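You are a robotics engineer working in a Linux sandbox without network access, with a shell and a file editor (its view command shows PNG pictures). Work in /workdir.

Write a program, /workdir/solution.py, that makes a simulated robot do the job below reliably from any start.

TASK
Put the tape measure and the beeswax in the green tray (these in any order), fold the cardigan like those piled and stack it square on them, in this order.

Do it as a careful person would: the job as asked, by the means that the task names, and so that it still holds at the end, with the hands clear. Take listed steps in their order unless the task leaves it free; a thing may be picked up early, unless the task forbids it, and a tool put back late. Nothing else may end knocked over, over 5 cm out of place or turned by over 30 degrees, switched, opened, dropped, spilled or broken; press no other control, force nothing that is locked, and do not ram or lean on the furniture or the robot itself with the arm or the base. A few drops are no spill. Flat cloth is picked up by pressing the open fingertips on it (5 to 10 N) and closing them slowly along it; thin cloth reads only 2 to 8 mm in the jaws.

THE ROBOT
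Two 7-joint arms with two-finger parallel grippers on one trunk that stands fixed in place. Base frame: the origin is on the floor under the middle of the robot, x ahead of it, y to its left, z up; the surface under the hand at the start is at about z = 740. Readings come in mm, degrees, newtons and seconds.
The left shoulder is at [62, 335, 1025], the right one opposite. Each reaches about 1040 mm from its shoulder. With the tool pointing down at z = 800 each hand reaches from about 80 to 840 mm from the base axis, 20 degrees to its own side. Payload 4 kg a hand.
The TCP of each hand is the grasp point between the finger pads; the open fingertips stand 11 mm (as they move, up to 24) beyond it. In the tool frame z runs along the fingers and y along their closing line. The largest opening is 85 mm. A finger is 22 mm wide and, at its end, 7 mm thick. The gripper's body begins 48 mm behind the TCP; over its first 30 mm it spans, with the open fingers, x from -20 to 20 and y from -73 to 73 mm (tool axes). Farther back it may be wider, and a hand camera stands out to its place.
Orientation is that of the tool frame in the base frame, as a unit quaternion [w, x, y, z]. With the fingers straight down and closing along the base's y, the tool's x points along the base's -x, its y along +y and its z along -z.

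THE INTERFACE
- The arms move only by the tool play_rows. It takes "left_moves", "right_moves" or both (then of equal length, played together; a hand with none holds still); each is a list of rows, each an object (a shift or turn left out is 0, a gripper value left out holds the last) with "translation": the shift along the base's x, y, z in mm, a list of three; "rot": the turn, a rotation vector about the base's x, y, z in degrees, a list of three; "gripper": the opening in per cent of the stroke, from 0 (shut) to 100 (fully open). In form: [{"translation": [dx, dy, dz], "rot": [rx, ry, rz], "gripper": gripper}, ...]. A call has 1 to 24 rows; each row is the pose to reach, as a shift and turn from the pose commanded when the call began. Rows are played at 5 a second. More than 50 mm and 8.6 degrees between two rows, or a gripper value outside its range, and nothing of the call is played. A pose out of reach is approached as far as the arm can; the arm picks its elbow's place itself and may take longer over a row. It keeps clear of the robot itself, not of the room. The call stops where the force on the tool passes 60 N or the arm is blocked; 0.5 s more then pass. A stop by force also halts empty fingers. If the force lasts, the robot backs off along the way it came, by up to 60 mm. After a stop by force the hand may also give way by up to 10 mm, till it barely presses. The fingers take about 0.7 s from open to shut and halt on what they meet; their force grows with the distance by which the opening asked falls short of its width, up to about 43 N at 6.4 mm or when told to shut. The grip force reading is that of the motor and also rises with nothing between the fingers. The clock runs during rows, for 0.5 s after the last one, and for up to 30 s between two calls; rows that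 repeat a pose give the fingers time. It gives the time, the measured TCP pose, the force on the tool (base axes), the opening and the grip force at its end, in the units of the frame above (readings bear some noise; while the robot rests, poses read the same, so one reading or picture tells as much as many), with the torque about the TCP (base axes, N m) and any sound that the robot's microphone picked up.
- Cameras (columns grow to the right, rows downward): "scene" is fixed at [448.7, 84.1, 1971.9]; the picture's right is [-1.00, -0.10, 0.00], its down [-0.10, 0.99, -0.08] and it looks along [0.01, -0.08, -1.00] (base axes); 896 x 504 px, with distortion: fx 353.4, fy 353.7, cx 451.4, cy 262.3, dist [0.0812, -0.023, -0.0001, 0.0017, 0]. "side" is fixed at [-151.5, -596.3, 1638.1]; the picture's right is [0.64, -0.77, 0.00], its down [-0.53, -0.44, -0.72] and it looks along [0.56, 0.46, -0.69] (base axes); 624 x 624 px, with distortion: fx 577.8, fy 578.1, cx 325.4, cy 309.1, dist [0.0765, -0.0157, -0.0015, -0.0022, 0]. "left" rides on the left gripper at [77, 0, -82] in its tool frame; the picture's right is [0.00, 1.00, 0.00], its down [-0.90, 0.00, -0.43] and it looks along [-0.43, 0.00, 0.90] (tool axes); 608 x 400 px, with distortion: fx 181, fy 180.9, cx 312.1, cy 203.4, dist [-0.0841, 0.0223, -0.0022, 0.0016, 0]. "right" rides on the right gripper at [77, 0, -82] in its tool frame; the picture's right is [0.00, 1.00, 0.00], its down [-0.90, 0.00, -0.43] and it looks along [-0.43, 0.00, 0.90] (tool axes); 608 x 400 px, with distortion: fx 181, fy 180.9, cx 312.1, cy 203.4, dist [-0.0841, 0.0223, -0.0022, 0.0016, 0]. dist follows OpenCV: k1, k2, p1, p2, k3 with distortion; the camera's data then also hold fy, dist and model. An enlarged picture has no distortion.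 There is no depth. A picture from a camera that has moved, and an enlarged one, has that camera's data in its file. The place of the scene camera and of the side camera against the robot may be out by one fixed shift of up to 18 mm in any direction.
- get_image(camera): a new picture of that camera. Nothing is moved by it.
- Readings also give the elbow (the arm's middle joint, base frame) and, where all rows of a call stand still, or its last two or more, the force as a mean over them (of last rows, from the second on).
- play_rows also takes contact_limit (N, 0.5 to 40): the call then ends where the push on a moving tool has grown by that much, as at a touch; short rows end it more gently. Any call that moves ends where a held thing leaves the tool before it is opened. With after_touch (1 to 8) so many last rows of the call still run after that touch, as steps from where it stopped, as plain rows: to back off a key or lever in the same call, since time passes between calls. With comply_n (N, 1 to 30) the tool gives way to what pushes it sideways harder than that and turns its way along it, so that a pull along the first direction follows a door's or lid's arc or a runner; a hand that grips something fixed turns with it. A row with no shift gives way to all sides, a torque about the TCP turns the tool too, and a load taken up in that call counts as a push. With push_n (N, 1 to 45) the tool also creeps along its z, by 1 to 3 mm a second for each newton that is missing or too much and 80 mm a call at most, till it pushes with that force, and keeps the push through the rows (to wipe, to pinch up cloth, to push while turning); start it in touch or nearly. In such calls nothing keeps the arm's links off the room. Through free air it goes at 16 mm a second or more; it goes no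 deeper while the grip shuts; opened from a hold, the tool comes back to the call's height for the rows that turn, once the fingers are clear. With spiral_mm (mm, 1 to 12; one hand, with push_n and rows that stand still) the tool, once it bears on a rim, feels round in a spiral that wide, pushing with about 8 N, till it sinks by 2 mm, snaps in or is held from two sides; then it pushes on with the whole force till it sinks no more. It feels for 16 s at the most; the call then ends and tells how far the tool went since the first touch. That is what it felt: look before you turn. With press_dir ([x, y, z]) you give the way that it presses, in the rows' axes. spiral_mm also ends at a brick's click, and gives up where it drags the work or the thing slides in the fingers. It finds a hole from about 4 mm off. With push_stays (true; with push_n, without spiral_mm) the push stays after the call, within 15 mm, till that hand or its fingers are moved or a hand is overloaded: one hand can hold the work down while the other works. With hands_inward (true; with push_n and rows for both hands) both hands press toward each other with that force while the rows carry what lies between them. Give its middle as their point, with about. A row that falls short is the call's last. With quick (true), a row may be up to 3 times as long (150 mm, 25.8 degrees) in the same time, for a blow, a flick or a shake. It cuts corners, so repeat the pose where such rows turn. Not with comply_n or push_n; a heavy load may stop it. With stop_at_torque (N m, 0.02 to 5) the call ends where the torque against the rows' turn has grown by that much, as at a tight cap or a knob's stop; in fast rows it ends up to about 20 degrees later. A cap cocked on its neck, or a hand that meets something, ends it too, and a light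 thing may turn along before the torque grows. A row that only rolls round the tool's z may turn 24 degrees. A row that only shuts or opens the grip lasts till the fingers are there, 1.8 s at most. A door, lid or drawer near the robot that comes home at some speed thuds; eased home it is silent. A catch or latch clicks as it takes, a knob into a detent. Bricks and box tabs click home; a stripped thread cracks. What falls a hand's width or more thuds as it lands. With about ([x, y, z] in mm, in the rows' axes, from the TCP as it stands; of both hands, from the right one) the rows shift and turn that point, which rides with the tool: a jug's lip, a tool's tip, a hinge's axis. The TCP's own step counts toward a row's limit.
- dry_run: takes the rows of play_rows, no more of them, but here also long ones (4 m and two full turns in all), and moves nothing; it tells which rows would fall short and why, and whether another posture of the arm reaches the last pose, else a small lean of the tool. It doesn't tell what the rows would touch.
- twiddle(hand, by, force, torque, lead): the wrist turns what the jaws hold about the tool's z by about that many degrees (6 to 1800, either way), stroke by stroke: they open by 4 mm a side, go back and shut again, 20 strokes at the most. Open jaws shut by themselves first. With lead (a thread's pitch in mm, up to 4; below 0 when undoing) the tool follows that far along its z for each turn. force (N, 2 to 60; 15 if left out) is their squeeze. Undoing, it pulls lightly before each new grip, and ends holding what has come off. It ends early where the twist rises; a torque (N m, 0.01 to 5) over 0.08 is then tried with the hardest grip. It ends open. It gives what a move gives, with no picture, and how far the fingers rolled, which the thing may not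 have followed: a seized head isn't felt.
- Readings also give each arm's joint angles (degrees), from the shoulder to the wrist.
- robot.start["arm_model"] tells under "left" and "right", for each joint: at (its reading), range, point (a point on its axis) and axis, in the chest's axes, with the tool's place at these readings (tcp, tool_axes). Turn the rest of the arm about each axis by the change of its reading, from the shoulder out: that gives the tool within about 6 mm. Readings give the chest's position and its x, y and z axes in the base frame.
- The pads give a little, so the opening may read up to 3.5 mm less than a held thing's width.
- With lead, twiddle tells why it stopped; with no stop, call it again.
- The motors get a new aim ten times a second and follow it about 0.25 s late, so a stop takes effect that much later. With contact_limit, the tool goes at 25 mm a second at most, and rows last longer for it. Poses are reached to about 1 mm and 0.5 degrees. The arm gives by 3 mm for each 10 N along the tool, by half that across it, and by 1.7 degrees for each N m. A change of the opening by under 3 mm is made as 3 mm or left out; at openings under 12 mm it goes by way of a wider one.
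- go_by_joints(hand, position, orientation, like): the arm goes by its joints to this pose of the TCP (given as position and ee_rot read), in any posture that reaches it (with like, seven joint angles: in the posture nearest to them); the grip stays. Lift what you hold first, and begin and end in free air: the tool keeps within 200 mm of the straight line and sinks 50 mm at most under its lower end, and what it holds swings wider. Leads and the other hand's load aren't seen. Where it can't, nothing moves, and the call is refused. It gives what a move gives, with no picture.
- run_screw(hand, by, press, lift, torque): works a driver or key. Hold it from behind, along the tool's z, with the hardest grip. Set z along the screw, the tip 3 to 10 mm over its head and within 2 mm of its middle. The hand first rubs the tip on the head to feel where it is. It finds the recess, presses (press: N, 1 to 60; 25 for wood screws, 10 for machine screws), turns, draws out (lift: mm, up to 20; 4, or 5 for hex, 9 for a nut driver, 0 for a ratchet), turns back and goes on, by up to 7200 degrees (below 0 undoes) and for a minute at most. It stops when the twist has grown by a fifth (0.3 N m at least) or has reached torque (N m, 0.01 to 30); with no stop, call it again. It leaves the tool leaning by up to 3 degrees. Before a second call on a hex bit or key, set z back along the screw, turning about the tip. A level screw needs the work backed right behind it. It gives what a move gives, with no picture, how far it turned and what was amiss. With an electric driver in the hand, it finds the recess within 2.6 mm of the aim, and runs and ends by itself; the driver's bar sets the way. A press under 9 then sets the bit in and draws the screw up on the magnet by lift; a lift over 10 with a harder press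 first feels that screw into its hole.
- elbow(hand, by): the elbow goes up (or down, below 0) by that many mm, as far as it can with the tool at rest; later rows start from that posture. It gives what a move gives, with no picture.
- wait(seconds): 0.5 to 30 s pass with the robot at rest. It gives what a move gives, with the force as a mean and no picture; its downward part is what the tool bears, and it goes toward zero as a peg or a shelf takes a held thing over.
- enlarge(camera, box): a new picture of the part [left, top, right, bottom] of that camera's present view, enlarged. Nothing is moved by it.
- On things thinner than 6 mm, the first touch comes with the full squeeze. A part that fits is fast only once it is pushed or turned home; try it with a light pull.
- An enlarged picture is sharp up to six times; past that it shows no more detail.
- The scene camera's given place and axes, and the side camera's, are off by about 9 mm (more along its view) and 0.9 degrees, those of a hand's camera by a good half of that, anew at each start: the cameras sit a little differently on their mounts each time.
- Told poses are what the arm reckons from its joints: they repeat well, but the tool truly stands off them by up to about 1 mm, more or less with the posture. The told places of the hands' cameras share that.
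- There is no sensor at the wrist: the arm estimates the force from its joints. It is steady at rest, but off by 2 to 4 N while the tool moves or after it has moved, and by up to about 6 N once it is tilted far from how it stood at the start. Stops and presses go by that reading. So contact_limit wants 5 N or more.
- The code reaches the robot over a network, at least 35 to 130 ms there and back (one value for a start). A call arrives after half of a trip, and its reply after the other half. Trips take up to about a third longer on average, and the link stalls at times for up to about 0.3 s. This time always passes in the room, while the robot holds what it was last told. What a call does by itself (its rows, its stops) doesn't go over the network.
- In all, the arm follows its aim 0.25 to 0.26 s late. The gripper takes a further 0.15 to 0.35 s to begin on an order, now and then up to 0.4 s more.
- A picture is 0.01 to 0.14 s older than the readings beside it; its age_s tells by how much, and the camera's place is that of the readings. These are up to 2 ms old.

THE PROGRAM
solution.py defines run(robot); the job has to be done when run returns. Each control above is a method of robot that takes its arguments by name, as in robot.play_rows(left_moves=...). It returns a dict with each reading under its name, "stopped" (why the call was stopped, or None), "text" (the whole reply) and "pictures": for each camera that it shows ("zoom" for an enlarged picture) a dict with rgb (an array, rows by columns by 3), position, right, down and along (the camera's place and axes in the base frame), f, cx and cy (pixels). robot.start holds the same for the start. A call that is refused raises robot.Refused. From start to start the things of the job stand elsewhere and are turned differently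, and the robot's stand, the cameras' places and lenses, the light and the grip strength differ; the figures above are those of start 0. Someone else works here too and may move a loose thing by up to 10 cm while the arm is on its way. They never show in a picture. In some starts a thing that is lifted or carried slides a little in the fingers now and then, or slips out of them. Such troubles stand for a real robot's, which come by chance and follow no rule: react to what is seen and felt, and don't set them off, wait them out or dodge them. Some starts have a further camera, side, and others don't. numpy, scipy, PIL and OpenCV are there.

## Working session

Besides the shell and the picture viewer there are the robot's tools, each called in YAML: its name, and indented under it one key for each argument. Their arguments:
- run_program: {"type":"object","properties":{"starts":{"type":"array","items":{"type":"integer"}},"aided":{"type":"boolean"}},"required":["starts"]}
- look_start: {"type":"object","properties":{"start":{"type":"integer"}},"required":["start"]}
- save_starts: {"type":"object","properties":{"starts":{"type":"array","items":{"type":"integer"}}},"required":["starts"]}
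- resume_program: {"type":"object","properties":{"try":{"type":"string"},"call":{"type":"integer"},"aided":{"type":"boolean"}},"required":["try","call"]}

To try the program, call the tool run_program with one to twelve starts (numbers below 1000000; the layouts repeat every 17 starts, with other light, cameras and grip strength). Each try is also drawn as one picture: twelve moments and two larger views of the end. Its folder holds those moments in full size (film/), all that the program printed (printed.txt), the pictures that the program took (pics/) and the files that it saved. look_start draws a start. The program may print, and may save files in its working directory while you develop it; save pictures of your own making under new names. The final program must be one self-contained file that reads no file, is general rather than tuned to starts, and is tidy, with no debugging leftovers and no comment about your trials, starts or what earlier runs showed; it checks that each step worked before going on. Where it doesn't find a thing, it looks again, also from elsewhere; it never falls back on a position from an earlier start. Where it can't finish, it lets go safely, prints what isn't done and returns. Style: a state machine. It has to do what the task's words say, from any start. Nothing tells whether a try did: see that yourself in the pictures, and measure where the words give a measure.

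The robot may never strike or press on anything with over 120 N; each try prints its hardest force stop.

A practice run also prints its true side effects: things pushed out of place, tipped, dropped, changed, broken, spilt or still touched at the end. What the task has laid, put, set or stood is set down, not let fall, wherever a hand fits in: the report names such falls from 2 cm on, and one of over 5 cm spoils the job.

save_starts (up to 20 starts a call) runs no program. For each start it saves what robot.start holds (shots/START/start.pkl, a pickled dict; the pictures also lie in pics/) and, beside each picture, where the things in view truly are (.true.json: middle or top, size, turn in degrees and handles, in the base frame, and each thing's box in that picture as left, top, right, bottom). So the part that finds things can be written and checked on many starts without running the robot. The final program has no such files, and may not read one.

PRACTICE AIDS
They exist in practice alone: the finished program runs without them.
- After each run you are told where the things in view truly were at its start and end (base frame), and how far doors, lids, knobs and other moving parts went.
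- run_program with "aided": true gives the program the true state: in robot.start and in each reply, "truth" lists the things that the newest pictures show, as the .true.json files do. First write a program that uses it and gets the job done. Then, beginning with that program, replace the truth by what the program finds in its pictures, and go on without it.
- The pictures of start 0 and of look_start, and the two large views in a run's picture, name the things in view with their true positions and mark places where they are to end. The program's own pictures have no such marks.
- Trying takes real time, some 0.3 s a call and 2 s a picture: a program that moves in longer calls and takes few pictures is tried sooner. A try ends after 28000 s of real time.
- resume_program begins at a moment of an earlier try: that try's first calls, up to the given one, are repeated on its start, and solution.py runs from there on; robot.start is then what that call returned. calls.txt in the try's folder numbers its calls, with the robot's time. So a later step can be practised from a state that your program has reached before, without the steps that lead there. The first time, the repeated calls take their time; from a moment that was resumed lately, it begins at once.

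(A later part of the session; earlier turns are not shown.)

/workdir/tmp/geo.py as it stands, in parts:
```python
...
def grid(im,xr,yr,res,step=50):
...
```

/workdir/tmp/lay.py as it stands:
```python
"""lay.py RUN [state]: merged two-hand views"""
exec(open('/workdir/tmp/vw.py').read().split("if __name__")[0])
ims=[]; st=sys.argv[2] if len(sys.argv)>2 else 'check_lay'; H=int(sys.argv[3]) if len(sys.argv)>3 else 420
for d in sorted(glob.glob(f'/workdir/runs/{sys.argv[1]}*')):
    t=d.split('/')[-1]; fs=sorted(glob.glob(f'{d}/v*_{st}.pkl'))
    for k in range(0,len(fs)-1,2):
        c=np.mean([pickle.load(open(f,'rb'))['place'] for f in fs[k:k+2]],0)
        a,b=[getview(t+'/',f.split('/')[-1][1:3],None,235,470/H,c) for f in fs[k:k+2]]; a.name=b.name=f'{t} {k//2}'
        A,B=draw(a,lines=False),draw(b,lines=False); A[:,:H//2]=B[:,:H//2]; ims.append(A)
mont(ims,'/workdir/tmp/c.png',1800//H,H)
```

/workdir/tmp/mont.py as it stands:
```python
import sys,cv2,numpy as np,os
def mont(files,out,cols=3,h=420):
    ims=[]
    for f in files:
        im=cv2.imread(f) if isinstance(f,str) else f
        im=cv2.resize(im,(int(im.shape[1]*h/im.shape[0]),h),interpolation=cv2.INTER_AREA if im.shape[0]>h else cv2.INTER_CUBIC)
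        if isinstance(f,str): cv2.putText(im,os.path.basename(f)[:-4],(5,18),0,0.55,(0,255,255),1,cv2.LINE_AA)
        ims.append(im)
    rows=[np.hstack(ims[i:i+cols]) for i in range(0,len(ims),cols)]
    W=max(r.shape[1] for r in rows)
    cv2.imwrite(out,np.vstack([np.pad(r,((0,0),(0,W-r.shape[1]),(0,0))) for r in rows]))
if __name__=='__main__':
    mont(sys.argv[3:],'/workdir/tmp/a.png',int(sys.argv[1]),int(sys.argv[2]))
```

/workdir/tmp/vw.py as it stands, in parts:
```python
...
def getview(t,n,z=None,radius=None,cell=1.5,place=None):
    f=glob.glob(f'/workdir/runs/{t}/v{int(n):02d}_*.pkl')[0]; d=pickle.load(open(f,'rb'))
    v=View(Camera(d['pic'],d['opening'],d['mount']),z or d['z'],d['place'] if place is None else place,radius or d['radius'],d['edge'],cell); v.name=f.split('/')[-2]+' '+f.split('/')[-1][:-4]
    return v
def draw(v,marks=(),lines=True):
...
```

run_program:
  starts: [8,11,13,14,15,0,3,16,12,21,23,27]
  aided: true

```text
start 8: the program ran to its end; ended at 362 s after 223 calls; force stops 0; side effects: none; picture: runs/025_start8/film.png
truly, at the start (base frame, mm): tape measure middle [439.0, -356.0, 751.0], turned 49.0 degrees; green tray top [715.0, -420.0, 745.0], turned 7.0 degrees; beeswax middle [425.0, -278.0, 750.0], turned 72.0 degrees; grey cardigan middle [574.0, -40.0, 742.0], its own corners (two of the hem, then the upper outer ends) [[440.0, 302.0, 746.0], [507.0, -401.0, 746.0], [730.0, -191.0, 741.0], [699.0, 136.0, 741.0]], the middle of its top edge [756.0, -23.0, 742.0], 100% lying open; green tray middle [715.0, -420.0, 752.0], turned 7.0 degrees
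truly, at the end (base frame, mm): tape measure middle [710.0, -385.0, 756.0], turned 55.0 degrees; green tray top [715.0, -420.0, 745.0], turned 7.0 degrees; beeswax middle [719.0, -457.0, 755.0], turned 66.0 degrees; grey cardigan middle [760.0, 272.0, 793.0], its own corners (two of the hem, then the upper outer ends) [[804.0, 314.0, 807.0], [566.0, 234.0, 742.0], [674.0, 326.0, 794.0], [831.0, 339.0, 800.0]], the middle of its top edge [824.0, 339.0, 813.0], 33% lying open; folded cardigan middle [746.0, 284.0, 778.0], turned -90.0 degrees; green tray middle [715.0, -420.0, 752.0], turned 7.0 degrees; folded cardigan middle [748.0, 292.0, 753.0], turned -92.0 degrees; orange shorts middle [672.0, -582.0, 775.0], its own corners (two of the hem, then the upper outer ends) [[616.0, -554.0, 741.0], [661.0, -651.0, 741.0], [714.0, -619.0, 744.0], [713.0, -569.0, 741.0]], the middle of its top edge [755.0, -574.0, 749.0], 21% lying open
put_away: the arm was stopped: stopped in row 1 (right hand): the held thing left the tool; the commanded pose is now the measured one
fold_in_half: the pinch caught no cloth
check_stack: the cardigan does not lie neatly on the pile
check_stack: the cardigan does not lie neatly on the pile
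check_stack: the cardigan does not lie neatly on the pile
check_stack: the cardigan does not lie neatly on the pile
Not done: the cardigan is not stacked square on the pile.

start 11: the program ran to its end; ended at 352 s after 214 calls; force stops 0; side effects: none; picture: runs/025_start11/film.png
truly, at the start (base frame, mm): tape measure middle [409.0, -470.0, 751.0], turned 73.0 degrees; green tray top [739.0, -513.0, 745.0], turned 10.0 degrees; beeswax middle [453.0, -372.0, 750.0], turned 89.0 degrees; grey cardigan middle [574.0, -140.0, 742.0], its own corners (two of the hem, then the upper outer ends) [[478.0, 215.0, 746.0], [467.0, -491.0, 746.0], [713.0, -306.0, 741.0], [718.0, 22.0, 741.0]], the middle of its top edge [757.0, -143.0, 742.0], 100% lying open; folded cardigan middle [740.0, 184.0, 778.0], turned -89.0 degrees; folded cardigan middle [746.0, 192.0, 753.0], turned -91.0 degrees
truly, at the end (base frame, mm): tape measure middle [732.0, -478.0, 756.0], turned 84.0 degrees; green tray top [739.0, -513.0, 745.0], turned 10.0 degrees; beeswax middle [745.0, -546.0, 755.0], turned 98.0 degrees; grey cardigan middle [724.0, 182.0, 809.0], its own corners (two of the hem, then the upper outer ends) [[728.0, 207.0, 814.0], [736.0, 184.0, 802.0], [789.0, 143.0, 796.0], [790.0, 206.0, 798.0]], the middle of its top edge [802.0, 168.0, 797.0], 20% lying open; folded cardigan middle [740.0, 184.0, 778.0], turned -89.0 degrees; folded cardigan middle [746.0, 192.0, 753.0], turned -91.0 degrees; green tray middle [739.0, -513.0, 752.0], turned 10.0 degrees
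fold_sides: the pinch caught no cloth
fold_sides: the pinch caught no cloth
fold_sides: the pinch caught no cloth
fold_in_half: the pinch caught no cloth
fold_in_half: the pinch caught no cloth

start 13: the program ran to its end; ended at 310 s after 187 calls; force stops 0; side effects: none; picture: runs/025_start13/film.png
truly, at the start (base frame, mm): tape measure middle [392.0, -325.0, 751.0], turned 84.0 degrees; green tray top [684.0, -369.0, 745.0], turned -6.0 degrees; beeswax middle [405.0, -225.0, 750.0], turned 77.0 degrees; grey cardigan middle [524.0, 10.0, 742.0], its own corners (two of the hem, then the upper outer ends) [[414.0, 360.0, 746.0], [432.0, -346.0, 746.0], [670.0, -151.0, 741.0], [661.0, 178.0, 741.0]], the middle of its top edge [707.0, 15.0, 742.0], 100% lying open; green tray middle [684.0, -369.0, 752.0], turned -6.0 degrees; orange shorts middle [625.0, -544.0, 782.0], its own corners (two of the hem, then the upper outer ends) [[577.0, -517.0, 741.0], [612.0, -601.0, 741.0], [663.0, -569.0, 744.0], [662.0, -519.0, 741.0]], the middle of its top edge [699.0, -525.0, 742.0], 19% lying open; folded cardigan middle [690.0, 334.0, 778.0], turned -89.0 degrees
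truly, at the end (base frame, mm): tape measure middle [687.0, -331.0, 756.0], turned 48.0 degrees; green tray top [684.0, -369.0, 745.0], turned -6.0 degrees; beeswax middle [681.0, -405.0, 755.0], turned 71.0 degrees; grey cardigan middle [679.0, 335.0, 809.0], its own corners (two of the hem, then the upper outer ends) [[704.0, 352.0, 811.0], [704.0, 318.0, 812.0], [742.0, 322.0, 798.0], [728.0, 388.0, 798.0]], the middle of its top edge [749.0, 348.0, 804.0], 20% lying open; folded cardigan middle [690.0, 334.0, 778.0], turned -89.0 degrees; green tray middle [684.0, -369.0, 752.0], turned -6.0 degrees; folded cardigan middle [696.0, 342.0, 753.0], turned -91.0 degrees; orange shorts middle [626.0, -545.0, 781.0], its own corners (two of the hem, then the upper outer ends) [[576.0, -517.0, 741.0], [612.0, -601.0, 741.0], [663.0, -569.0, 744.0], [662.0, -519.0, 741.0]], the middle of its top edge [699.0, -525.0, 742.0], 19% lying open
fold_sides: the pinch caught no cloth
fold_in_half: the pinch caught no cloth

start 14: the program ran to its end; ended at 299 s after 196 calls; force stops 0; side effects: none; picture: runs/025_start14/film.png
truly, at the start (base frame, mm): tape measure middle [262.0, -289.0, 751.0], turned 122.0 degrees; green tray top [635.0, -297.0, 745.0], turned 20.0 degrees; beeswax middle [354.0, -199.0, 750.0], turned 79.0 degrees; grey cardigan middle [474.0, 60.0, 742.0], its own corners (two of the hem, then the upper outer ends) [[390.0, 418.0, 746.0], [356.0, -287.0, 746.0], [607.0, -111.0, 741.0], [623.0, 218.0, 741.0]], the middle of its top edge [657.0, 51.0, 742.0], 100% lying open; folded cardigan middle [640.0, 383.0, 778.0], turned -89.0 degrees; folded cardigan middle [646.0, 391.0, 753.0], turned -91.0 degrees; green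 tray middle [635.0, -297.0, 752.0], turned 20.0 degrees
truly, at the end (base frame, mm): tape measure middle [624.0, -263.0, 756.0], turned 174.0 degrees; green tray top [635.0, -297.0, 745.0], turned 20.0 degrees; beeswax middle [649.0, -331.0, 755.0], turned 99.0 degrees; grey cardigan middle [631.0, 383.0, 807.0], its own corners (two of the hem, then the upper outer ends) [[623.0, 397.0, 806.0], [647.0, 375.0, 803.0], [688.0, 332.0, 798.0], [689.0, 429.0, 803.0]], the middle of its top edge [701.0, 374.0, 809.0], 20% lying open; folded cardigan middle [640.0, 383.0, 778.0], turned -89.0 degrees; orange shorts middle [577.0, -497.0, 781.0], its own corners (two of the hem, then the upper outer ends) [[525.0, -466.0, 741.0], [561.0, -551.0, 741.0], [613.0, -519.0, 744.0], [612.0, -470.0, 741.0]], the middle of its top edge [649.0, -475.0, 742.0], 20% lying open; green tray middle [635.0, -297.0, 752.0], turned 20.0 degrees; folded cardigan middle [646.0, 391.0, 753.0], turned -91.0 degrees; small neck band middle [800.0, 347.0, 742.0], its own corners [[765.0, 268.0, 741.0], [831.0, 267.0, 741.0], [834.0, 268.0, 742.0], [768.0, 268.0, 743.0]], 56% lying open
put_away: the arm was stopped: stopped in row 1 (right hand): the held thing left the tool; the commanded pose is now the measured one
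put_away: the place in the tray is not free

start 15: the program ran to its end; ended at 256 s after 168 calls; force stops 0; side effects: none; picture: runs/025_start15/film.png
truly, at the start (base frame, mm): tape measure middle [351.0, -333.0, 751.0], turned 62.0 degrees; green tray top [679.0, -369.0, 745.0], turned -6.0 degrees; beeswax middle [394.0, -223.0, 750.0], turned 106.0 degrees; grey cardigan middle [524.0, 10.0, 742.0], its own corners (two of the hem, then the upper outer ends) [[394.0, 353.0, 746.0], [452.0, -351.0, 746.0], [678.0, -142.0, 741.0], [651.0, 185.0, 741.0]], the middle of its top edge [707.0, 25.0, 742.0], 100% lying open; folded cardigan middle [690.0, 334.0, 778.0], turned -89.0 degrees; folded cardigan middle [696.0, 342.0, 753.0], turned -91.0 degrees
truly, at the end (base frame, mm): tape measure middle [681.0, -332.0, 756.0], turned 55.0 degrees; green tray top [679.0, -369.0, 745.0], turned -6.0 degrees; beeswax middle [677.0, -405.0, 755.0], turned 101.0 degrees; grey cardigan middle [678.0, 334.0, 808.0], its own corners (two of the hem, then the upper outer ends) [[686.0, 374.0, 810.0], [720.0, 328.0, 809.0], [750.0, 316.0, 799.0], [723.0, 373.0, 806.0]], the middle of its top edge [758.0, 350.0, 800.0], 22% lying open; folded cardigan middle [690.0, 334.0, 778.0], turned -89.0 degrees; green tray middle [679.0, -369.0, 752.0], turned -6.0 degrees; folded cardigan middle [696.0, 342.0, 753.0], turned -91.0 degrees; orange shorts middle [626.0, -545.0, 782.0], its own corners (two of the hem, then the upper outer ends) [[577.0, -517.0, 741.0], [612.0, -601.0, 741.0], [663.0, -569.0, 744.0], [662.0, -519.0, 741.0]], the middle of its top edge [699.0, -525.0, 742.0], 19% lying open

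start 0: the program ran to its end; ended at 360 s after 230 calls; force stops 0; side effects: none; picture: runs/025_start0/film.png
truly, at the start (base frame, mm): tape measure middle [284.0, -422.0, 751.0], turned 179.0 degrees; green tray top [611.0, -452.0, 745.0], turned 8.0 degrees; beeswax middle [345.0, -347.0, 750.0], turned 96.0 degrees; grey cardigan middle [474.0, -90.0, 742.0], its own corners (two of the hem, then the upper outer ends) [[357.0, 258.0, 746.0], [389.0, -447.0, 746.0], [623.0, -248.0, 741.0], [608.0, 80.0, 741.0]], the middle of its top edge [657.0, -82.0, 742.0], 100% lying open; folded cardigan middle [640.0, 234.0, 778.0], turned -89.0 degrees; folded cardigan middle [646.0, 242.0, 753.0], turned -91.0 degrees; green tray middle [611.0, -452.0, 752.0], turned 8.0 degrees
truly, at the end (base frame, mm): tape measure middle [605.0, -416.0, 756.0], turned -173.0 degrees; green tray top [611.0, -452.0, 745.0], turned 8.0 degrees; beeswax middle [616.0, -488.0, 755.0], turned 108.0 degrees; grey cardigan middle [499.0, -130.0, 759.0], its own corners (two of the hem, then the upper outer ends) [[538.0, -88.0, 755.0], [526.0, -137.0, 756.0], [544.0, -149.0, 749.0], [568.0, -86.0, 742.0]], the middle of its top edge [596.0, -116.0, 744.0], 24% lying open; folded cardigan middle [640.0, 234.0, 778.0], turned -89.0 degrees; folded cardigan middle [646.0, 242.0, 753.0], turned -91.0 degrees; green tray middle [611.0, -452.0, 752.0], turned 8.0 degrees; orange shorts middle [576.0, -646.0, 781.0], its own corners (two of the hem, then the upper outer ends) [[527.0, -617.0, 741.0], [562.0, -701.0, 741.0], [613.0, -669.0, 744.0], [612.0, -619.0, 741.0]], the middle of its top edge [649.0, -625.0, 742.0], 19% lying open
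fold_in_half: the pinch caught no cloth
stack: the hem is not in both hands
stack: the hem is not in both hands
stack: the hem is not in both hands
stack: the hem is not in both hands
Not done: the cardigan is not stacked square on the pile.

start 3: the program ran to its end; ended at 304 s after 189 calls; force stops 0; side effects: none; picture: runs/025_start3/film.png
truly, at the start (base frame, mm): tape measure middle [438.0, -428.0, 751.0], turned -63.0 degrees; green tray top [734.0, -451.0, 745.0], turned -16.0 degrees; beeswax middle [446.0, -312.0, 750.0], turned 94.0 degrees; grey cardigan middle [574.0, -90.0, 742.0], its own corners (two of the hem, then the upper outer ends) [[463.0, 260.0, 746.0], [483.0, -446.0, 746.0], [720.0, -250.0, 741.0], [711.0, 78.0, 741.0]], the middle of its top edge [757.0, -85.0, 742.0], 100% lying open; green tray middle [734.0, -451.0, 752.0], turned -16.0 degrees
truly, at the end (base frame, mm): tape measure middle [742.0, -415.0, 756.0], turned -109.0 degrees; green tray top [734.0, -451.0, 745.0], turned -16.0 degrees; beeswax middle [724.0, -485.0, 755.0], turned 78.0 degrees; grey cardigan middle [721.0, 240.0, 810.0], its own corners (two of the hem, then the upper outer ends) [[744.0, 272.0, 814.0], [733.0, 233.0, 818.0], [768.0, 188.0, 800.0], [749.0, 266.0, 805.0]], the middle of its top edge [790.0, 236.0, 801.0], 20% lying open; folded cardigan middle [740.0, 233.0, 778.0], turned -89.0 degrees; folded cardigan middle [746.0, 241.0, 753.0], turned -91.0 degrees; green tray middle [734.0, -451.0, 752.0], turned -16.0 degrees
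fold_in_half: the pinch caught no cloth
fold_in_half: the pinch caught no cloth

start 16: the program ran to its end; ended at 338 s after 203 calls; force stops 0; side effects: none; picture: runs/025_start16/film.png
truly, at the start (base frame, mm): tape measure middle [406.0, -394.0, 751.0], turned -60.0 degrees; green tray top [738.0, -408.0, 745.0], turned -1.0 degrees; beeswax middle [444.0, -271.0, 750.0], turned 108.0 degrees; grey cardigan middle [588.0, -39.0, 743.0], its own corners (two of the hem, then the upper outer ends) [[711.0, -375.0, 750.0], [653.0, 320.0, 745.0], [431.0, 110.0, 741.0], [464.0, -217.0, 741.0]], the middle of its top edge [406.0, -58.0, 742.0], 100% lying open; folded cardigan middle [740.0, 283.0, 778.0], turned -89.0 degrees; folded cardigan middle [746.0, 291.0, 753.0], turned -91.0 degrees
truly, at the end (base frame, mm): tape measure middle [739.0, -374.0, 756.0], turned -61.0 degrees; green tray top [738.0, -408.0, 745.0], turned -1.0 degrees; beeswax middle [736.0, -445.0, 755.0], turned 107.0 degrees; grey cardigan middle [727.0, 295.0, 810.0], its own corners (two of the hem, then the upper outer ends) [[715.0, 306.0, 826.0], [752.0, 269.0, 800.0], [798.0, 247.0, 798.0], [767.0, 302.0, 803.0]], the middle of its top edge [812.0, 286.0, 793.0], 21% lying open; folded cardigan middle [740.0, 283.0, 778.0], turned -89.0 degrees; folded cardigan middle [746.0, 291.0, 753.0], turned -91.0 degrees; green tray middle [738.0, -408.0, 752.0], turned -1.0 degrees; orange shorts middle [675.0, -595.0, 782.0], its own corners (two of the hem, then the upper outer ends) [[627.0, -567.0, 741.0], [661.0, -651.0, 741.0], [713.0, -619.0, 744.0], [712.0, -570.0, 741.0]], the middle of its top edge [749.0, -575.0, 742.0], 19% lying open

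start 12: the program ran to its end; ended at 332 s after 222 calls; force stops 0; side effects: none; picture: runs/025_start12/film.png
truly, at the start (base frame, mm): tape measure middle [386.0, -411.0, 751.0], turned 7.0 degrees; green tray top [725.0, -448.0, 745.0], turned 2.0 degrees; beeswax middle [432.0, -306.0, 750.0], turned 85.0 degrees; grey cardigan middle [574.0, -90.0, 742.0], its own corners (two of the hem, then the upper outer ends) [[458.0, 258.0, 746.0], [489.0, -447.0, 746.0], [723.0, -248.0, 741.0], [708.0, 80.0, 741.0]], the middle of its top edge [757.0, -82.0, 742.0], 100% lying open; folded cardigan middle [743.0, 240.0, 778.0], turned -87.0 degrees; green tray middle [725.0, -448.0, 752.0], turned 2.0 degrees
truly, at the end (base frame, mm): tape measure middle [722.0, -411.0, 756.0], turned 10.0 degrees; green tray top [725.0, -448.0, 745.0], turned 2.0 degrees; beeswax middle [726.0, -484.0, 755.0], turned 87.0 degrees; grey cardigan middle [513.0, -125.0, 760.0], its own corners (two of the hem, then the upper outer ends) [[516.0, -63.0, 759.0], [527.0, -121.0, 767.0], [545.0, -137.0, 751.0], [599.0, -62.0, 749.0]], the middle of its top edge [599.0, -117.0, 742.0], 20% lying open; folded cardigan middle [743.0, 240.0, 778.0], turned -87.0 degrees; folded cardigan middle [747.0, 248.0, 753.0], turned -90.0 degrees; green tray middle [725.0, -448.0, 752.0], turned 2.0 degrees
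stack: the hem is not in both hands
stack: the hem is not in both hands
stack: the hem is not in both hands
stack: the hem is not in both hands
Not done: the cardigan is not stacked square on the pile.

start 21: the program ran to its end; ended at 345 s after 219 calls; force stops 0; side effects: none; picture: runs/025_start21/film.png
truly, at the start (base frame, mm): tape measure middle [373.0, -330.0, 751.0], turned 28.0 degrees; green tray top [674.0, -358.0, 745.0], turned 12.0 degrees; beeswax middle [370.0, -221.0, 750.0], turned 85.0 degrees; grey cardigan middle [524.0, 10.0, 742.0], its own corners (two of the hem, then the upper outer ends) [[428.0, 365.0, 746.0], [418.0, -342.0, 746.0], [663.0, -156.0, 741.0], [668.0, 172.0, 741.0]], the middle of its top edge [707.0, 8.0, 742.0], 100% lying open; folded cardigan middle [690.0, 333.0, 778.0], turned -89.0 degrees; folded cardigan middle [696.0, 341.0, 753.0], turned -91.0 degrees; green tray middle [674.0, -358.0, 752.0], turned 12.0 degrees
truly, at the end (base frame, mm): tape measure middle [666.0, -321.0, 756.0], turned 10.0 degrees; green tray top [674.0, -358.0, 745.0], turned 12.0 degrees; beeswax middle [682.0, -393.0, 755.0], turned 96.0 degrees; grey cardigan middle [668.0, 344.0, 805.0], its own corners (two of the hem, then the upper outer ends) [[641.0, 402.0, 800.0], [641.0, 292.0, 796.0], [632.0, 261.0, 800.0], [628.0, 416.0, 800.0]], the middle of its top edge [625.0, 341.0, 795.0], 21% lying open; folded cardigan middle [690.0, 333.0, 778.0], turned -89.0 degrees; green tray middle [674.0, -358.0, 752.0], turned 12.0 degrees; folded cardigan middle [696.0, 341.0, 753.0], turned -91.0 degrees; orange shorts middle [625.0, -529.0, 773.0], its own corners (two of the hem, then the upper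 outer ends) [[570.0, -498.0, 741.0], [611.0, -602.0, 741.0], [665.0, -569.0, 744.0], [666.0, -518.0, 741.0]], the middle of its top edge [708.0, -525.0, 749.0], 22% lying open
put_away: the arm was stopped: stopped in row 1 (right hand): the held thing left the tool; the commanded pose is now the measured one
fold_in_half: the pinch caught no cloth
fold_in_half: the arm was stopped: stopped in row 5 (left hand): the held thing left the tool; the commanded pose is now the measured one
check_stack: the cardigan does not lie neatly on the pile
check_stack: the cardigan does not lie neatly on the pile
check_stack: the cardigan does not lie neatly on the pile
check_stack: the cardigan does not lie neatly on the pile
Not done: the cardigan is not stacked square on the pile.

start 23: the program ran to its end; ended at 261 s after 165 calls; force stops 0; side effects: none; picture: runs/025_start23/film.png
truly, at the start (base frame, mm): tape measure middle [460.0, -409.0, 751.0], turned 83.0 degrees; green tray top [765.0, -447.0, 745.0], turned -1.0 degrees; beeswax middle [479.0, -309.0, 750.0], turned 96.0 degrees; grey cardigan middle [624.0, -90.0, 742.0], its own corners (two of the hem, then the upper outer ends) [[493.0, 253.0, 746.0], [554.0, -451.0, 746.0], [779.0, -242.0, 741.0], [751.0, 86.0, 741.0]], the middle of its top edge [807.0, -74.0, 742.0], 100% lying open; folded cardigan middle [790.0, 234.0, 778.0], turned -89.0 degrees; folded cardigan middle [796.0, 242.0, 753.0], turned -91.0 degrees; green tray middle [765.0, -447.0, 752.0], turned -1.0 degrees
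truly, at the end (base frame, mm): tape measure middle [764.0, -414.0, 756.0], turned 81.0 degrees; green tray top [765.0, -447.0, 745.0], turned -1.0 degrees; beeswax middle [764.0, -482.0, 755.0], turned 95.0 degrees; grey cardigan middle [782.0, 235.0, 808.0], its own corners (two of the hem, then the upper outer ends) [[787.0, 270.0, 818.0], [802.0, 214.0, 815.0], [844.0, 187.0, 797.0], [823.0, 282.0, 801.0]], the middle of its top edge [866.0, 228.0, 801.0], 21% lying open; folded cardigan middle [790.0, 234.0, 778.0], turned -89.0 degrees; green tray middle [765.0, -447.0, 752.0], turned -1.0 degrees; folded cardigan middle [796.0, 242.0, 753.0], turned -91.0 degrees

start 27: the program ran to its end; ended at 311 s after 184 calls; force stops 0; side effects: none; picture: runs/025_start27/film.png
truly, at the start (base frame, mm): tape measure middle [316.0, -454.0, 751.0], turned -130.0 degrees; green tray top [632.0, -516.0, 745.0], turned 9.0 degrees; beeswax middle [313.0, -378.0, 750.0], turned 88.0 degrees; grey cardigan middle [474.0, -140.0, 742.0], its own corners (two of the hem, then the upper outer ends) [[389.0, 217.0, 746.0], [357.0, -488.0, 746.0], [608.0, -310.0, 741.0], [623.0, 18.0, 741.0]], the middle of its top edge [657.0, -148.0, 742.0], 100% lying open; green tray middle [632.0, -516.0, 752.0], turned 9.0 degrees; folded cardigan middle [640.0, 184.0, 778.0], turned -89.0 degrees; orange shorts middle [575.0, -694.0, 782.0], its own corners (two of the hem, then the upper outer ends) [[527.0, -667.0, 741.0], [562.0, -751.0, 741.0], [613.0, -719.0, 744.0], [612.0, -669.0, 741.0]], the middle of its top edge [649.0, -675.0, 742.0], 19% lying open; folded cardigan middle [646.0, 192.0, 753.0], turned -91.0 degrees
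truly, at the end (base frame, mm): tape measure middle [625.0, -481.0, 756.0], turned -137.0 degrees; green tray top [632.0, -516.0, 745.0], turned 9.0 degrees; beeswax middle [638.0, -552.0, 755.0], turned 96.0 degrees; grey cardigan middle [626.0, 185.0, 808.0], its own corners (two of the hem, then the upper outer ends) [[632.0, 210.0, 806.0], [637.0, 134.0, 799.0], [687.0, 102.0, 793.0], [684.0, 213.0, 806.0]], the middle of its top edge [712.0, 198.0, 796.0], 21% lying open; folded cardigan middle [640.0, 184.0, 778.0], turned -89.0 degrees; folded cardigan middle [646.0, 192.0, 753.0], turned -91.0 degrees; green tray middle [632.0, -516.0, 752.0], turned 9.0 degrees; orange shorts middle [579.0, -674.0, 772.0], its own corners (two of the hem, then the upper outer ends) [[525.0, -640.0, 741.0], [561.0, -751.0, 741.0], [616.0, -718.0, 744.0], [620.0, -667.0, 741.0]], the middle of its top edge [662.0, -676.0, 749.0], 22% lying open
check_stack: the cardigan does not lie neatly on the pile
check_stack: the cardigan does not lie neatly on the pile
check_stack: the cardigan does not lie neatly on the pile
check_stack: the cardigan does not lie neatly on the pile
Not done: the cardigan is not stacked square on the pile.
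```

```bash
cd /workdir && python3 tmp/chk.py 025 | sed -E "s/'check_stack[^']*', //g" | cut -c1-190; grep -B2 "PRINT.*caught no" runs/025_*/log.txt | grep play | sed -E 's/runs.025_//; s/.log.txt- +play//; s/\(.push_n., ([0-9.]{4})[0-9]*\)/P\1/' | cut -c1-150; python3 tmp/lay.py 025 check_lay 300
```

```text
start0 | L 76 81 81 78 76 69 61 R 70 70 67 76 85 86 79 len 0 369 | ['fold_in_half: the pinch caught no cloth', 'stack: the hem is not in both hands', 'stack: the hem is not in both hands', '
start11 | L 78 81 81 78 73 82 103 R 67 76 76 88 95 92 85 len 3 363 | ['fold_sides: the pinch caught no cloth', 'fold_sides: the pinch caught no cloth', 'fold_sides: the pinch caught no cloth
      size 170x189 miss -4 -9 buttons [[-39, -5], [26, -10]] | true u [-84, -65, 64, 64] v [-101, -78, 73, 96] neck [62, -17] top 839
start12 | L 94 88 84 82 78 88 81 R 76 78 77 79 82 83 83 len -3 358 | ['stack: the hem is not in both hands', 'stack: the hem is not in both hands', 'stack: the hem is not in both hands', 'st
start13 | L 85 87 82 79 73 69 78 R 69 78 79 83 86 85 83 len 4 370 | ['fold_sides: the pinch caught no cloth', 'fold_in_half: the pinch caught no cloth'] 
      size 166x186 miss 4 0 buttons [[-35, 3], [33, 9]] | true u [-75, -75, 65, 77] v [-90, -88, 80, 84] neck [59, 13] top 838
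start14 | L 85 84 82 84 82 81 81 R 79 82 83 85 85 83 83 len -2 372 | ['put_away: the arm was stopped: stopped in row 1 (right hand): the held thing left the tool; the commanded pose is now t
      size 168x183 miss 6 3 buttons [[-31, -1], [32, -5]] | true u [-78, -75, 73, 76] v [-89, -87, 85, 87] neck [61, -10] top 833
start15 | L 81 82 82 82 79 76 73 R 81 81 82 85 85 86 86 len 0 375 |  
      size 177x198 miss 3 -3 buttons [[-36, 5], [32, 13]] | true u [-78, -62, 63, 80] v [-100, -91, 82, 92] neck [68, 15] top 832
start16 | L 73 75 76 79 82 84 88 R 70 73 76 82 91 86 76 len 2 362 |  
      size 171x184 miss 3 16 buttons [[-13, 14], [45, 5]] | true u [-89, -68, 75, 79] v [-75, -65, 75, 102] neck [72, 2] top 845
start21 | L 96 105 111 69 55 0 0 R 93 103 107 110 0 0 0 len 15 228 | ['put_away: the arm was stopped: stopped in row 1 (right hand): the held thing left the tool; the commanded pose is now t
      size 180x213 miss -18 12 buttons [[-55, 1], [16, 12]] | true u [-123, -96, 37, 39] v [-100, -57, 56, 98] neck [-65, 9] top 839
start23 | L 84 85 87 87 87 85 85 R 70 73 77 82 86 91 92 len -2 375 |  
      size 174x186 miss 10 5 buttons [[-27, 2], [40, -2]] | true u [-75, -75, 72, 82] v [-95, -86, 89, 91] neck [76, -7] top 831
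start27 | L 75 76 78 81 82 81 81 R 90 90 85 83 88 94 86 len -2 368 | ['Not done: the cardigan is not stacked square on the pile.'] 
      size 176x207 miss 8 0 buttons [[-27, 12], [39, 12]] | true u [-77, -75, 48, 71] v [-95, -80, 86, 92] neck [72, 13] top 839
start3 | L 64 79 84 87 87 85 79 R 64 75 77 80 83 82 80 len 6 366 | ['fold_in_half: the pinch caught no cloth', 'fold_in_half: the pinch caught no cloth'] 
      size 177x190 miss -9 14 buttons [[-59, 10], [9, 5]] | true u [-90, -68, 73, 77] v [-90, -66, 60, 97] neck [50, 2] top 841
start8 | L 73 81 84 87 88 90 90 R 81 84 85 85 85 82 79 len 2 370 | ['put_away: the arm was stopped: stopped in row 1 (right hand): the held thing left the tool; the commanded pose is now the
      size 318x200 miss -3 -16 buttons [] | true u [-196, -164, 145, 162] v [-91, -86, -35, 58] neck [78, 55] top 835
start0 t=197.9 n=9  | l [433. -33. 751.] miss 1 F[-2.  1.  0.] w42.5 gf0 | r [ 426. -174.  751.] miss 1 F[ 3. -1.  2.] w41.5 gf0
start0 t=201.0 n=10 P10.0  | l [450. -44. 750.] miss 4 F[-3.  1. 10.] w0.0 gf34 | r [ 441. -164.  749.] miss 4 F[ 1.  1. 12.] w3.2 gf8
start11 t=145.8 n=13  | l [716. -51. 747.] miss 1 F[-1.  1.  0.] w33.7 gf0
start11 t=148.3 n=10 P8.13  | l [721. -66. 746.] miss 5 F[-1.  2.  9.] w0.0 gf10
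start11 t=165.1 n=13  | l [717. -58. 749.] miss 1 F[0. 0. 0.] w34.0 gf0
start11 t=167.7 n=10 ('push_n', 7.5)  | l [722. -72. 746.] miss 5 F[2. 2. 8.] w0.0 gf14
start11 t=186.5 n=13  | l [716. -65. 746.] miss 2 F[2. 0. 1.] w34.0 gf0
start11 t=189.0 n=10 P7.74  | l [721. -80. 747.] miss 5 F[-0.  1.  8.] w0.0 gf19
start11 t=251.9 n=9  | l [431. -86. 752.] miss 2 F[0. 2. 1.] w42.0 gf0 | r [ 429. -235.  753.] miss 1 F[ 1. -2.  0.] w42.0 gf0
start11 t=254.4 n=10 P8.83  | l [446. -97. 749.] miss 5 F[-1.  1.  9.] w0.0 gf13 | r [ 445. -225.  749.] miss 5 F[-0. -3.  7.] w4.1 gf24
start11 t=271.0 n=12  | l [437. -88. 752.] miss 2 F[ 0. -0.  0.] w42.0 gf0 | r [ 442. -234.  752.] miss 1 F[ 1. -1.  1.] w42.0 gf0
start11 t=273.6 n=10 P8.65  | l [453. -99. 749.] miss 5 F[-2.  4.  8.] w0.0 gf10 | r [ 456. -224.  749.] miss 4 F[-2. -4.  8.] w7.7 gf4
start13 t=159.1 n=13  | l [716.  95. 748.] miss 0 F[-0.  2.  0.] w34.3 gf0
start13 t=161.8 n=10 P7.60  | l [718.  80. 744.] miss 4 F[-1.  1.  7.] w0.0 gf29
start13 t=227.9 n=9  | l [433.  63. 751.] miss 1 F[-0.  1.  2.] w41.7 gf0 | r [431. -84. 753.] miss 2 F[-1.  0. -1.] w42.1 gf0
start13 t=230.6 n=10 P9.49  | l [448.  54. 748.] miss 4 F[-3.  2. 10.] w0.8 gf34 | r [447. -74. 750.] miss 4 F[ 1. -0.  8.] w2.3 gf38
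start21 t=220.8 n=9  | l [435.  69. 752.] miss 0 F[2. 1. 0.] w42.0 gf0 | r [433. -80. 752.] miss 0 F[ 1. -1. -0.] w42.0 gf0
start21 t=223.4 n=10 P8.49  | l [450.  60. 749.] miss 4 F[1. 2. 8.] w0.0 gf14 | r [449. -70. 749.] miss 4 F[-4. -4. 10.] w3.6 gf23
start3 t=204.1 n=8  | l [433. -39. 752.] miss 1 F[-0.  0.  0.] w42.2 gf1 | r [ 430. -179.  751.] miss 2 F[ 2.  3. -1.] w42.2 gf0
start3 t=206.7 n=10 P7.64  | l [448. -48. 749.] miss 4 F[-4.  2.  9.] w0.0 gf21 | r [ 446. -169.  749.] miss 4 F[-1. -0.  8.] w3.3 gf26
start3 t=222.1 n=11  | l [438. -42. 752.] miss 1 F[1. 0. 1.] w42.2 gf0 | r [ 445. -175.  752.] miss 1 F[2. 1. 0.] w42.2 gf0
start3 t=224.7 n=10 P8.47  | l [453. -52. 749.] miss 5 F[-0.  2.  8.] w0.0 gf21 | r [ 460. -165.  749.] miss 4 F[ 1. -1. 10.] w3.7 gf26
start8 t=209.8 n=8  | l [434.   3. 752.] miss 0 F[-2.  1.  0.] w42.0 gf0 | r [ 439. -142.  752.] miss 1 F[-1.  2.  2.] w42.3 gf0
start8 t=212.4 n=10 P8.58  | l [449.  -8. 748.] miss 5 F[-5.  3.  9.] w0.0 gf15 | r [ 454. -132.  749.] miss 4 F[-4. -2. 10.] w3.6 gf20
```

View /workdir/tmp/c.png

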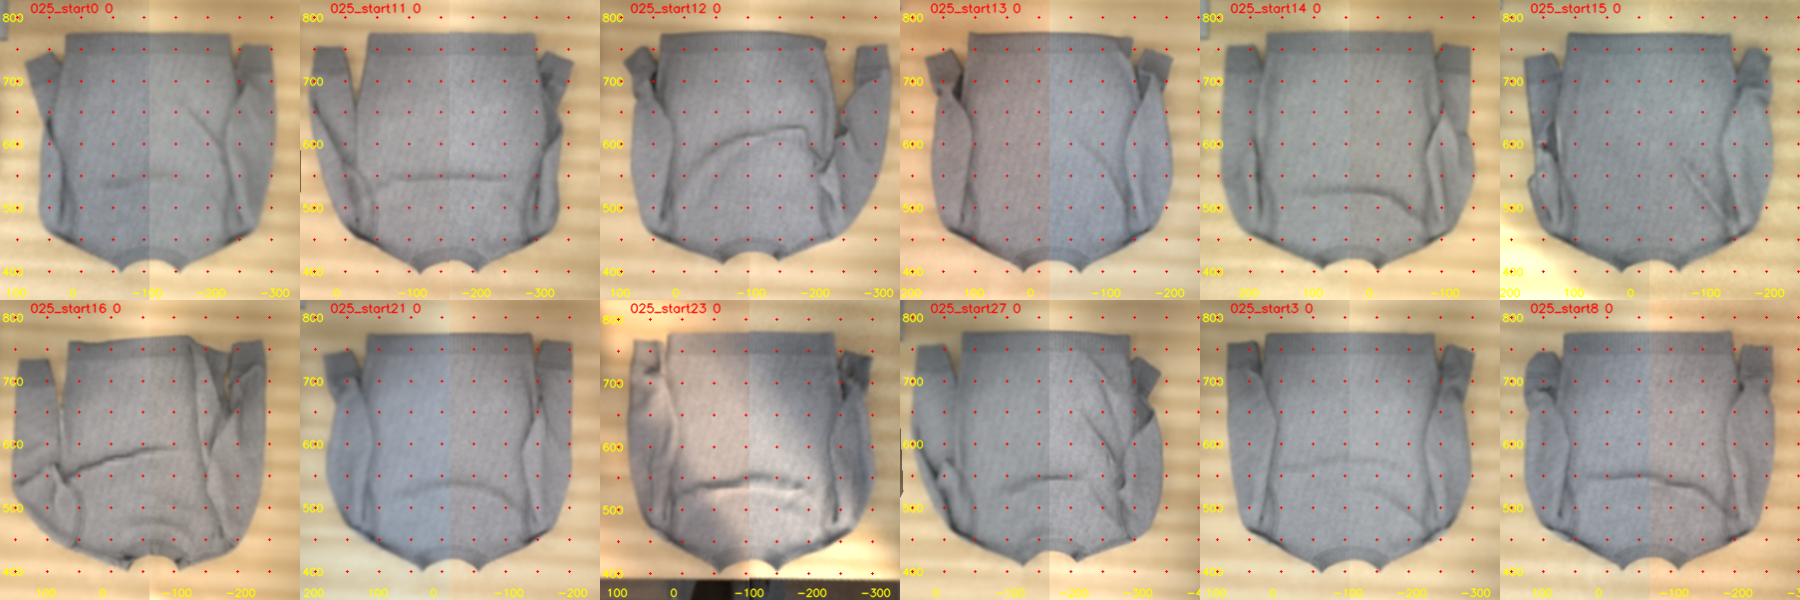

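```bash
cd /workdir && cat > tmp/pin.py <<'E'
"""pin.py RUN state [only=fail] : last view before each pinch, with the tips' places before and after"""
exec(open('/workdir/tmp/vw.py').read().split("if __name__")[0])
import re
ims=[]; H=300
for d in sorted(glob.glob(f'/workdir/runs/{sys.argv[1]}*')):
    t=d.split('/')[-1]; L=open(d+'/log.txt').read().split('\n'); seen=0
    for i,l in enumerate(L):
        if l.startswith('  view'): n,st=l.split()[1][1:].split('_',1)
        if 'push_n' in l and st in sys.argv[2].split(','):
            fail='PRINT' in L[i+1]
            if 'fail' in sys.argv and not fail: continue
            if 'first' in sys.argv and seen: continue
            seen=1
            P=np.array([[float(x) for x in m.split()] for k in (i-1,i) for m in re.findall(r'\| [lr] \[([^\]]*)\]',L[k])])
            v=getview(t+'/',n,748,120,240/H,P.mean(0)); v.name=t[4:]+' '+n+(' FAIL ' if fail else ' ')+' '.join(re.findall(r'w(\d+\.\d)',l))
            im=draw(v,lines=False)
            for k,p in enumerate(P):
                a,b=(v.grid[-1,-1]-p[:2])/v.cell; cv2.circle(im,(int(b),int(a)),4,(255,0,0) if k<len(P)/2 else (0,0,255),1)
            ims.append(im)
mont(ims,'/workdir/tmp/a.png',6,H)
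E
python3 tmp/pin.py 025 fold_in_half first; cp tmp/a.png tmp/b.png; python3 tmp/pin.py 025 fold_sides fail
```

```text
(no output)
```

View /workdir/tmp/b.png

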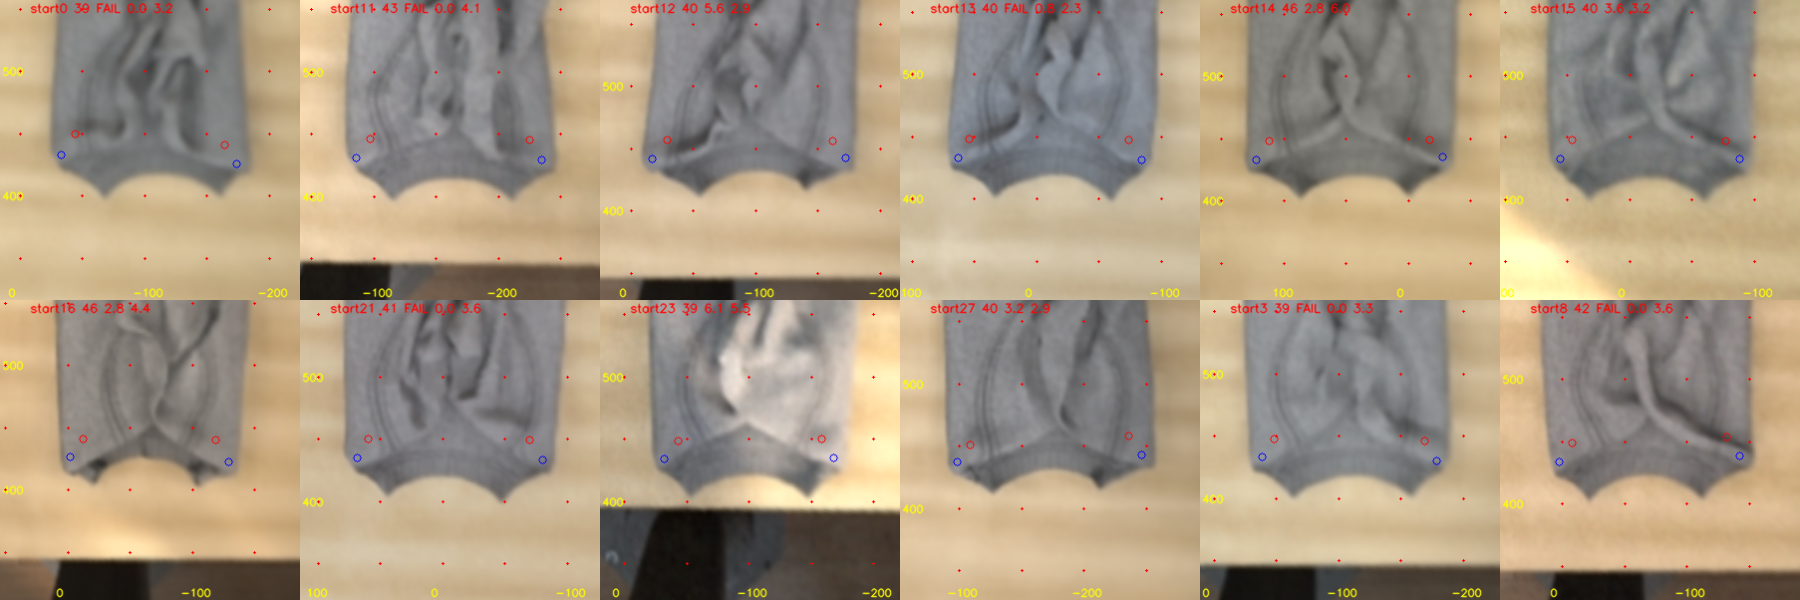

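View /workdir/tmp/a.png

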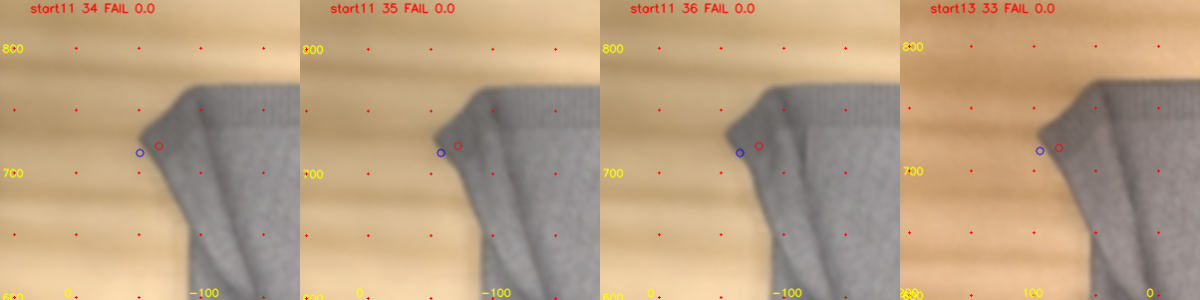

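```bash
cd /workdir && sed -n '120,128p' runs/025_start3/calls.txt | cut -c1-300; ls runs/025_start3/pics | head -5; ls runs/025_start3/film; sed -n '/STATE fold_in_half/,/STATE stack/p' runs/025_start3/log.txt | head -14 | cut -c1-170; for s in 8 14 21; do grep -B7 -A1 "PRINT put_away" runs/025_start$s/log.txt | cut -c1-210; done
```

```text
120 192.4 s play_rows
121 194.6 s play_rows
122 194.7 s get_image
123 196.0 s play_rows
124 197.3 s play_rows
125 200.5 s play_rows
126 200.6 s get_image
127 201.7 s play_rows
128 201.8 s get_image
000_left.json
000_left.png
000_right.json
000_right.png
000_scene.json
00_0s.png
01_19s.png
02_43s.png
03_60s.png
04_78s.png
05_98s.png
06_125s.png
07_148s.png
08_179s.png
09_212s.png
10_263s.png
11_304s.png
STATE fold_in_half call 126 t 200.5 real 1095
    play t=201.7 n=2  | r [ 584. -164. 1001.] miss 1 F[0. 1. 1.] w25.2 gf0
  view v39_fold_in_half right [ 583.8 -107.6  740. ] 744.0
  EDGES L 79 81 82 84 85 82 76 R 81 81 77 77 80 79 79 len -2 369
    play t=204.1 n=8  | l [433. -39. 752.] miss 1 F[-0.  0.  0.] w42.2 gf1 | r [ 430. -179.  751.] miss 2 F[ 2.  3. -1.] w42.2 gf0
    play t=206.7 n=10 ('push_n', 7.644813227385184)  | l [448. -48. 749.] miss 4 F[-4.  2.  9.] w0.0 gf21 | r [ 446. -169.  749.] miss 4 F[-1. -0.  8.] w3.3 gf26
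PRINT fold_in_half: the pinch caught no cloth
    play t=207.5 n=1  | r [ 446. -169.  749.] miss 0 F[-1. -0.  8.] w3.3 gf26
    play t=208.7 n=1 ('contact_limit', 8) stopped in row 1 (right hand): the force on the tool changed by as much as was asked; the commanded pose now lies on the row's l
    play t=210.1 n=1  | l [447. -49. 750.] miss 1 F[-1.  1.  1.] w21.5 gf0 | r [ 445. -169.  749.] miss 2 F[1. 1. 3.] w24.8 gf0
    play t=211.6 n=4  | l [448. -48. 919.] miss 2 F[ 4. -0. -0.] w21.8 gf0 | r [ 445. -169.  919.] miss 1 F[ 3.  2. -2.] w25.2 gf0
STATE fold_in_half call 136 t 215.9 real 1230
    play t=218.3 n=5  | r [ 583. -165. 1001.] miss 2 F[ 1.  1. -0.] w25.2 gf0
  view v40_fold_in_half right [ 583.8 -107.6  740. ] 744.0
    play t=59.4 n=5  | r [ 425. -335.  840.] miss 1 F[-1.  2.  2.] w60.4 gf0
  view v21_put_away right [ 424.1 -278.3    0. ] 752.0
    play t=61.0 n=2  | r [ 424. -278.  786.] miss 1 F[-0. -0.  1.] w68.3 gf0
    play t=63.2 n=1 ('contact_limit', 12)  | r [ 425. -278.  746.] miss 1 F[-1.  0.  2.] w68.0 gf0
    play t=65.1 n=1  | r [ 425. -277.  746.] miss 0 F[-1.  0.  2.] w40.5 gf20
    play t=65.9 n=1  | r [ 425. -277.  782.] miss 0 F[-0.  2.  0.] w33.7 gf2
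    play t=66.3 n=10 stopped in row 1 (right hand): the held thing left the tool; the commanded pose is now the measured one | r [ 427. -280.  782.] miss 327 F[-0.  1.  2.] w24.0 gf2
PRINT put_away: the arm was stopped: stopped in row 1 (right hand): the held thing left the tool; the commanded pose is now the measured one
    play t=67.2 n=1  | r [ 427. -280.  782.] miss 0 F[0. 1. 2.] w0.0 gf15
    play t=42.3 n=6  | r [ 261. -346.  840.] miss 1 F[ 1.  0. -1.] w85.2 gf0
  view v15_put_away right [ 260.6 -288.9    0. ] 752.0
    play t=44.3 n=4  | r [ 263. -272.  781.] miss 1 F[ 0. -0. -1.] w78.5 gf0
    play t=46.5 n=1 ('contact_limit', 12)  | r [ 261. -291.  746.] miss 1 F[-1. -2. -1.] w78.0 gf0
    play t=48.4 n=1  | r [ 262. -291.  747.] miss 1 F[ 1. -1.  0.] w50.8 gf28
    play t=49.2 n=1  | r [ 262. -291.  782.] miss 0 F[-1. -2. -1.] w49.2 gf1
    play t=49.8 n=9 stopped in row 1 (right hand): the held thing left the tool; the commanded pose is now the measured one | r [ 269. -293.  783.] miss 291 F[ 1. -1. -1.] w0.0 gf10
PRINT put_away: the arm was stopped: stopped in row 1 (right hand): the held thing left the tool; the commanded pose is now the measured one
    play t=51.0 n=1  | l [480. 442. 980.] miss 0 F[-0.  0. -1.] w85.2 gf0 | r [ 269. -293.  783.] miss 0 F[ 0. -1. -1.] w22.0 gf0
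--
  view v19_put_away right [ 252.6 -285.     0. ] 752.0
    play t=66.7 n=4  | r [ 256. -269.  782.] miss 1 F[-0. -2. -1.] w78.8 gf0
    play t=68.9 n=1 ('contact_limit', 12)  | r [ 254. -287.  746.] miss 1 F[ 1. -2. -2.] w78.8 gf0
    play t=70.8 n=1  | r [ 254. -287.  746.] miss 0 F[ 1. -2. -2.] w50.8 gf28
    play t=71.7 n=1  | r [ 255. -286.  782.] miss 1 F[ 1. -1. -2.] w50.8 gf28
    play t=74.9 n=9  | r [ 551. -369.  782.] miss 1 F[ 0. -0. -1.] w50.0 gf25
  view v20_put_away right [ 623.9 -263.2  781.9] 752.0
PRINT put_away: the place in the tray is not free
    play t=75.8 n=1  | r [ 551. -369.  782.] miss 0 F[ 0. -0. -1.] w50.0 gf26
  view v13_put_away right [ 672.8 -358.7    0. ] 752.0
    play t=41.8 n=8  | r [ 374. -389.  841.] miss 1 F[ 0.  0. -0.] w85.3 gf0
  view v14_put_away right [ 373.3 -330.5    0. ] 752.0
    play t=44.0 n=4  | r [ 374. -333.  786.] miss 1 F[-0.  0. -1.] w78.3 gf0
    play t=46.2 n=1 ('contact_limit', 12)  | r [ 375. -333.  745.] miss 1 F[-0.  1. -1.] w77.9 gf0
    play t=48.0 n=1  | r [ 375. -333.  745.] miss 0 F[-0.  1. -1.] w50.8 gf30
    play t=49.1 n=1 stopped in row 1 (right hand): the held thing left the tool; the commanded pose is now the measured one | r [ 375. -333.  782.] miss 0 F[-0.  0. -2.] w39.7 gf0
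PRINT put_away: the arm was stopped: stopped in row 1 (right hand): the held thing left the tool; the commanded pose is now the measured one
    play t=50.7 n=1  | l [540. 391. 980.] miss 0 F[ 2.  2. -1.] w85.3 gf0 | r [ 375. -333.  782.] miss 0 F[-0.  0. -2.] w61.9 gf0
```

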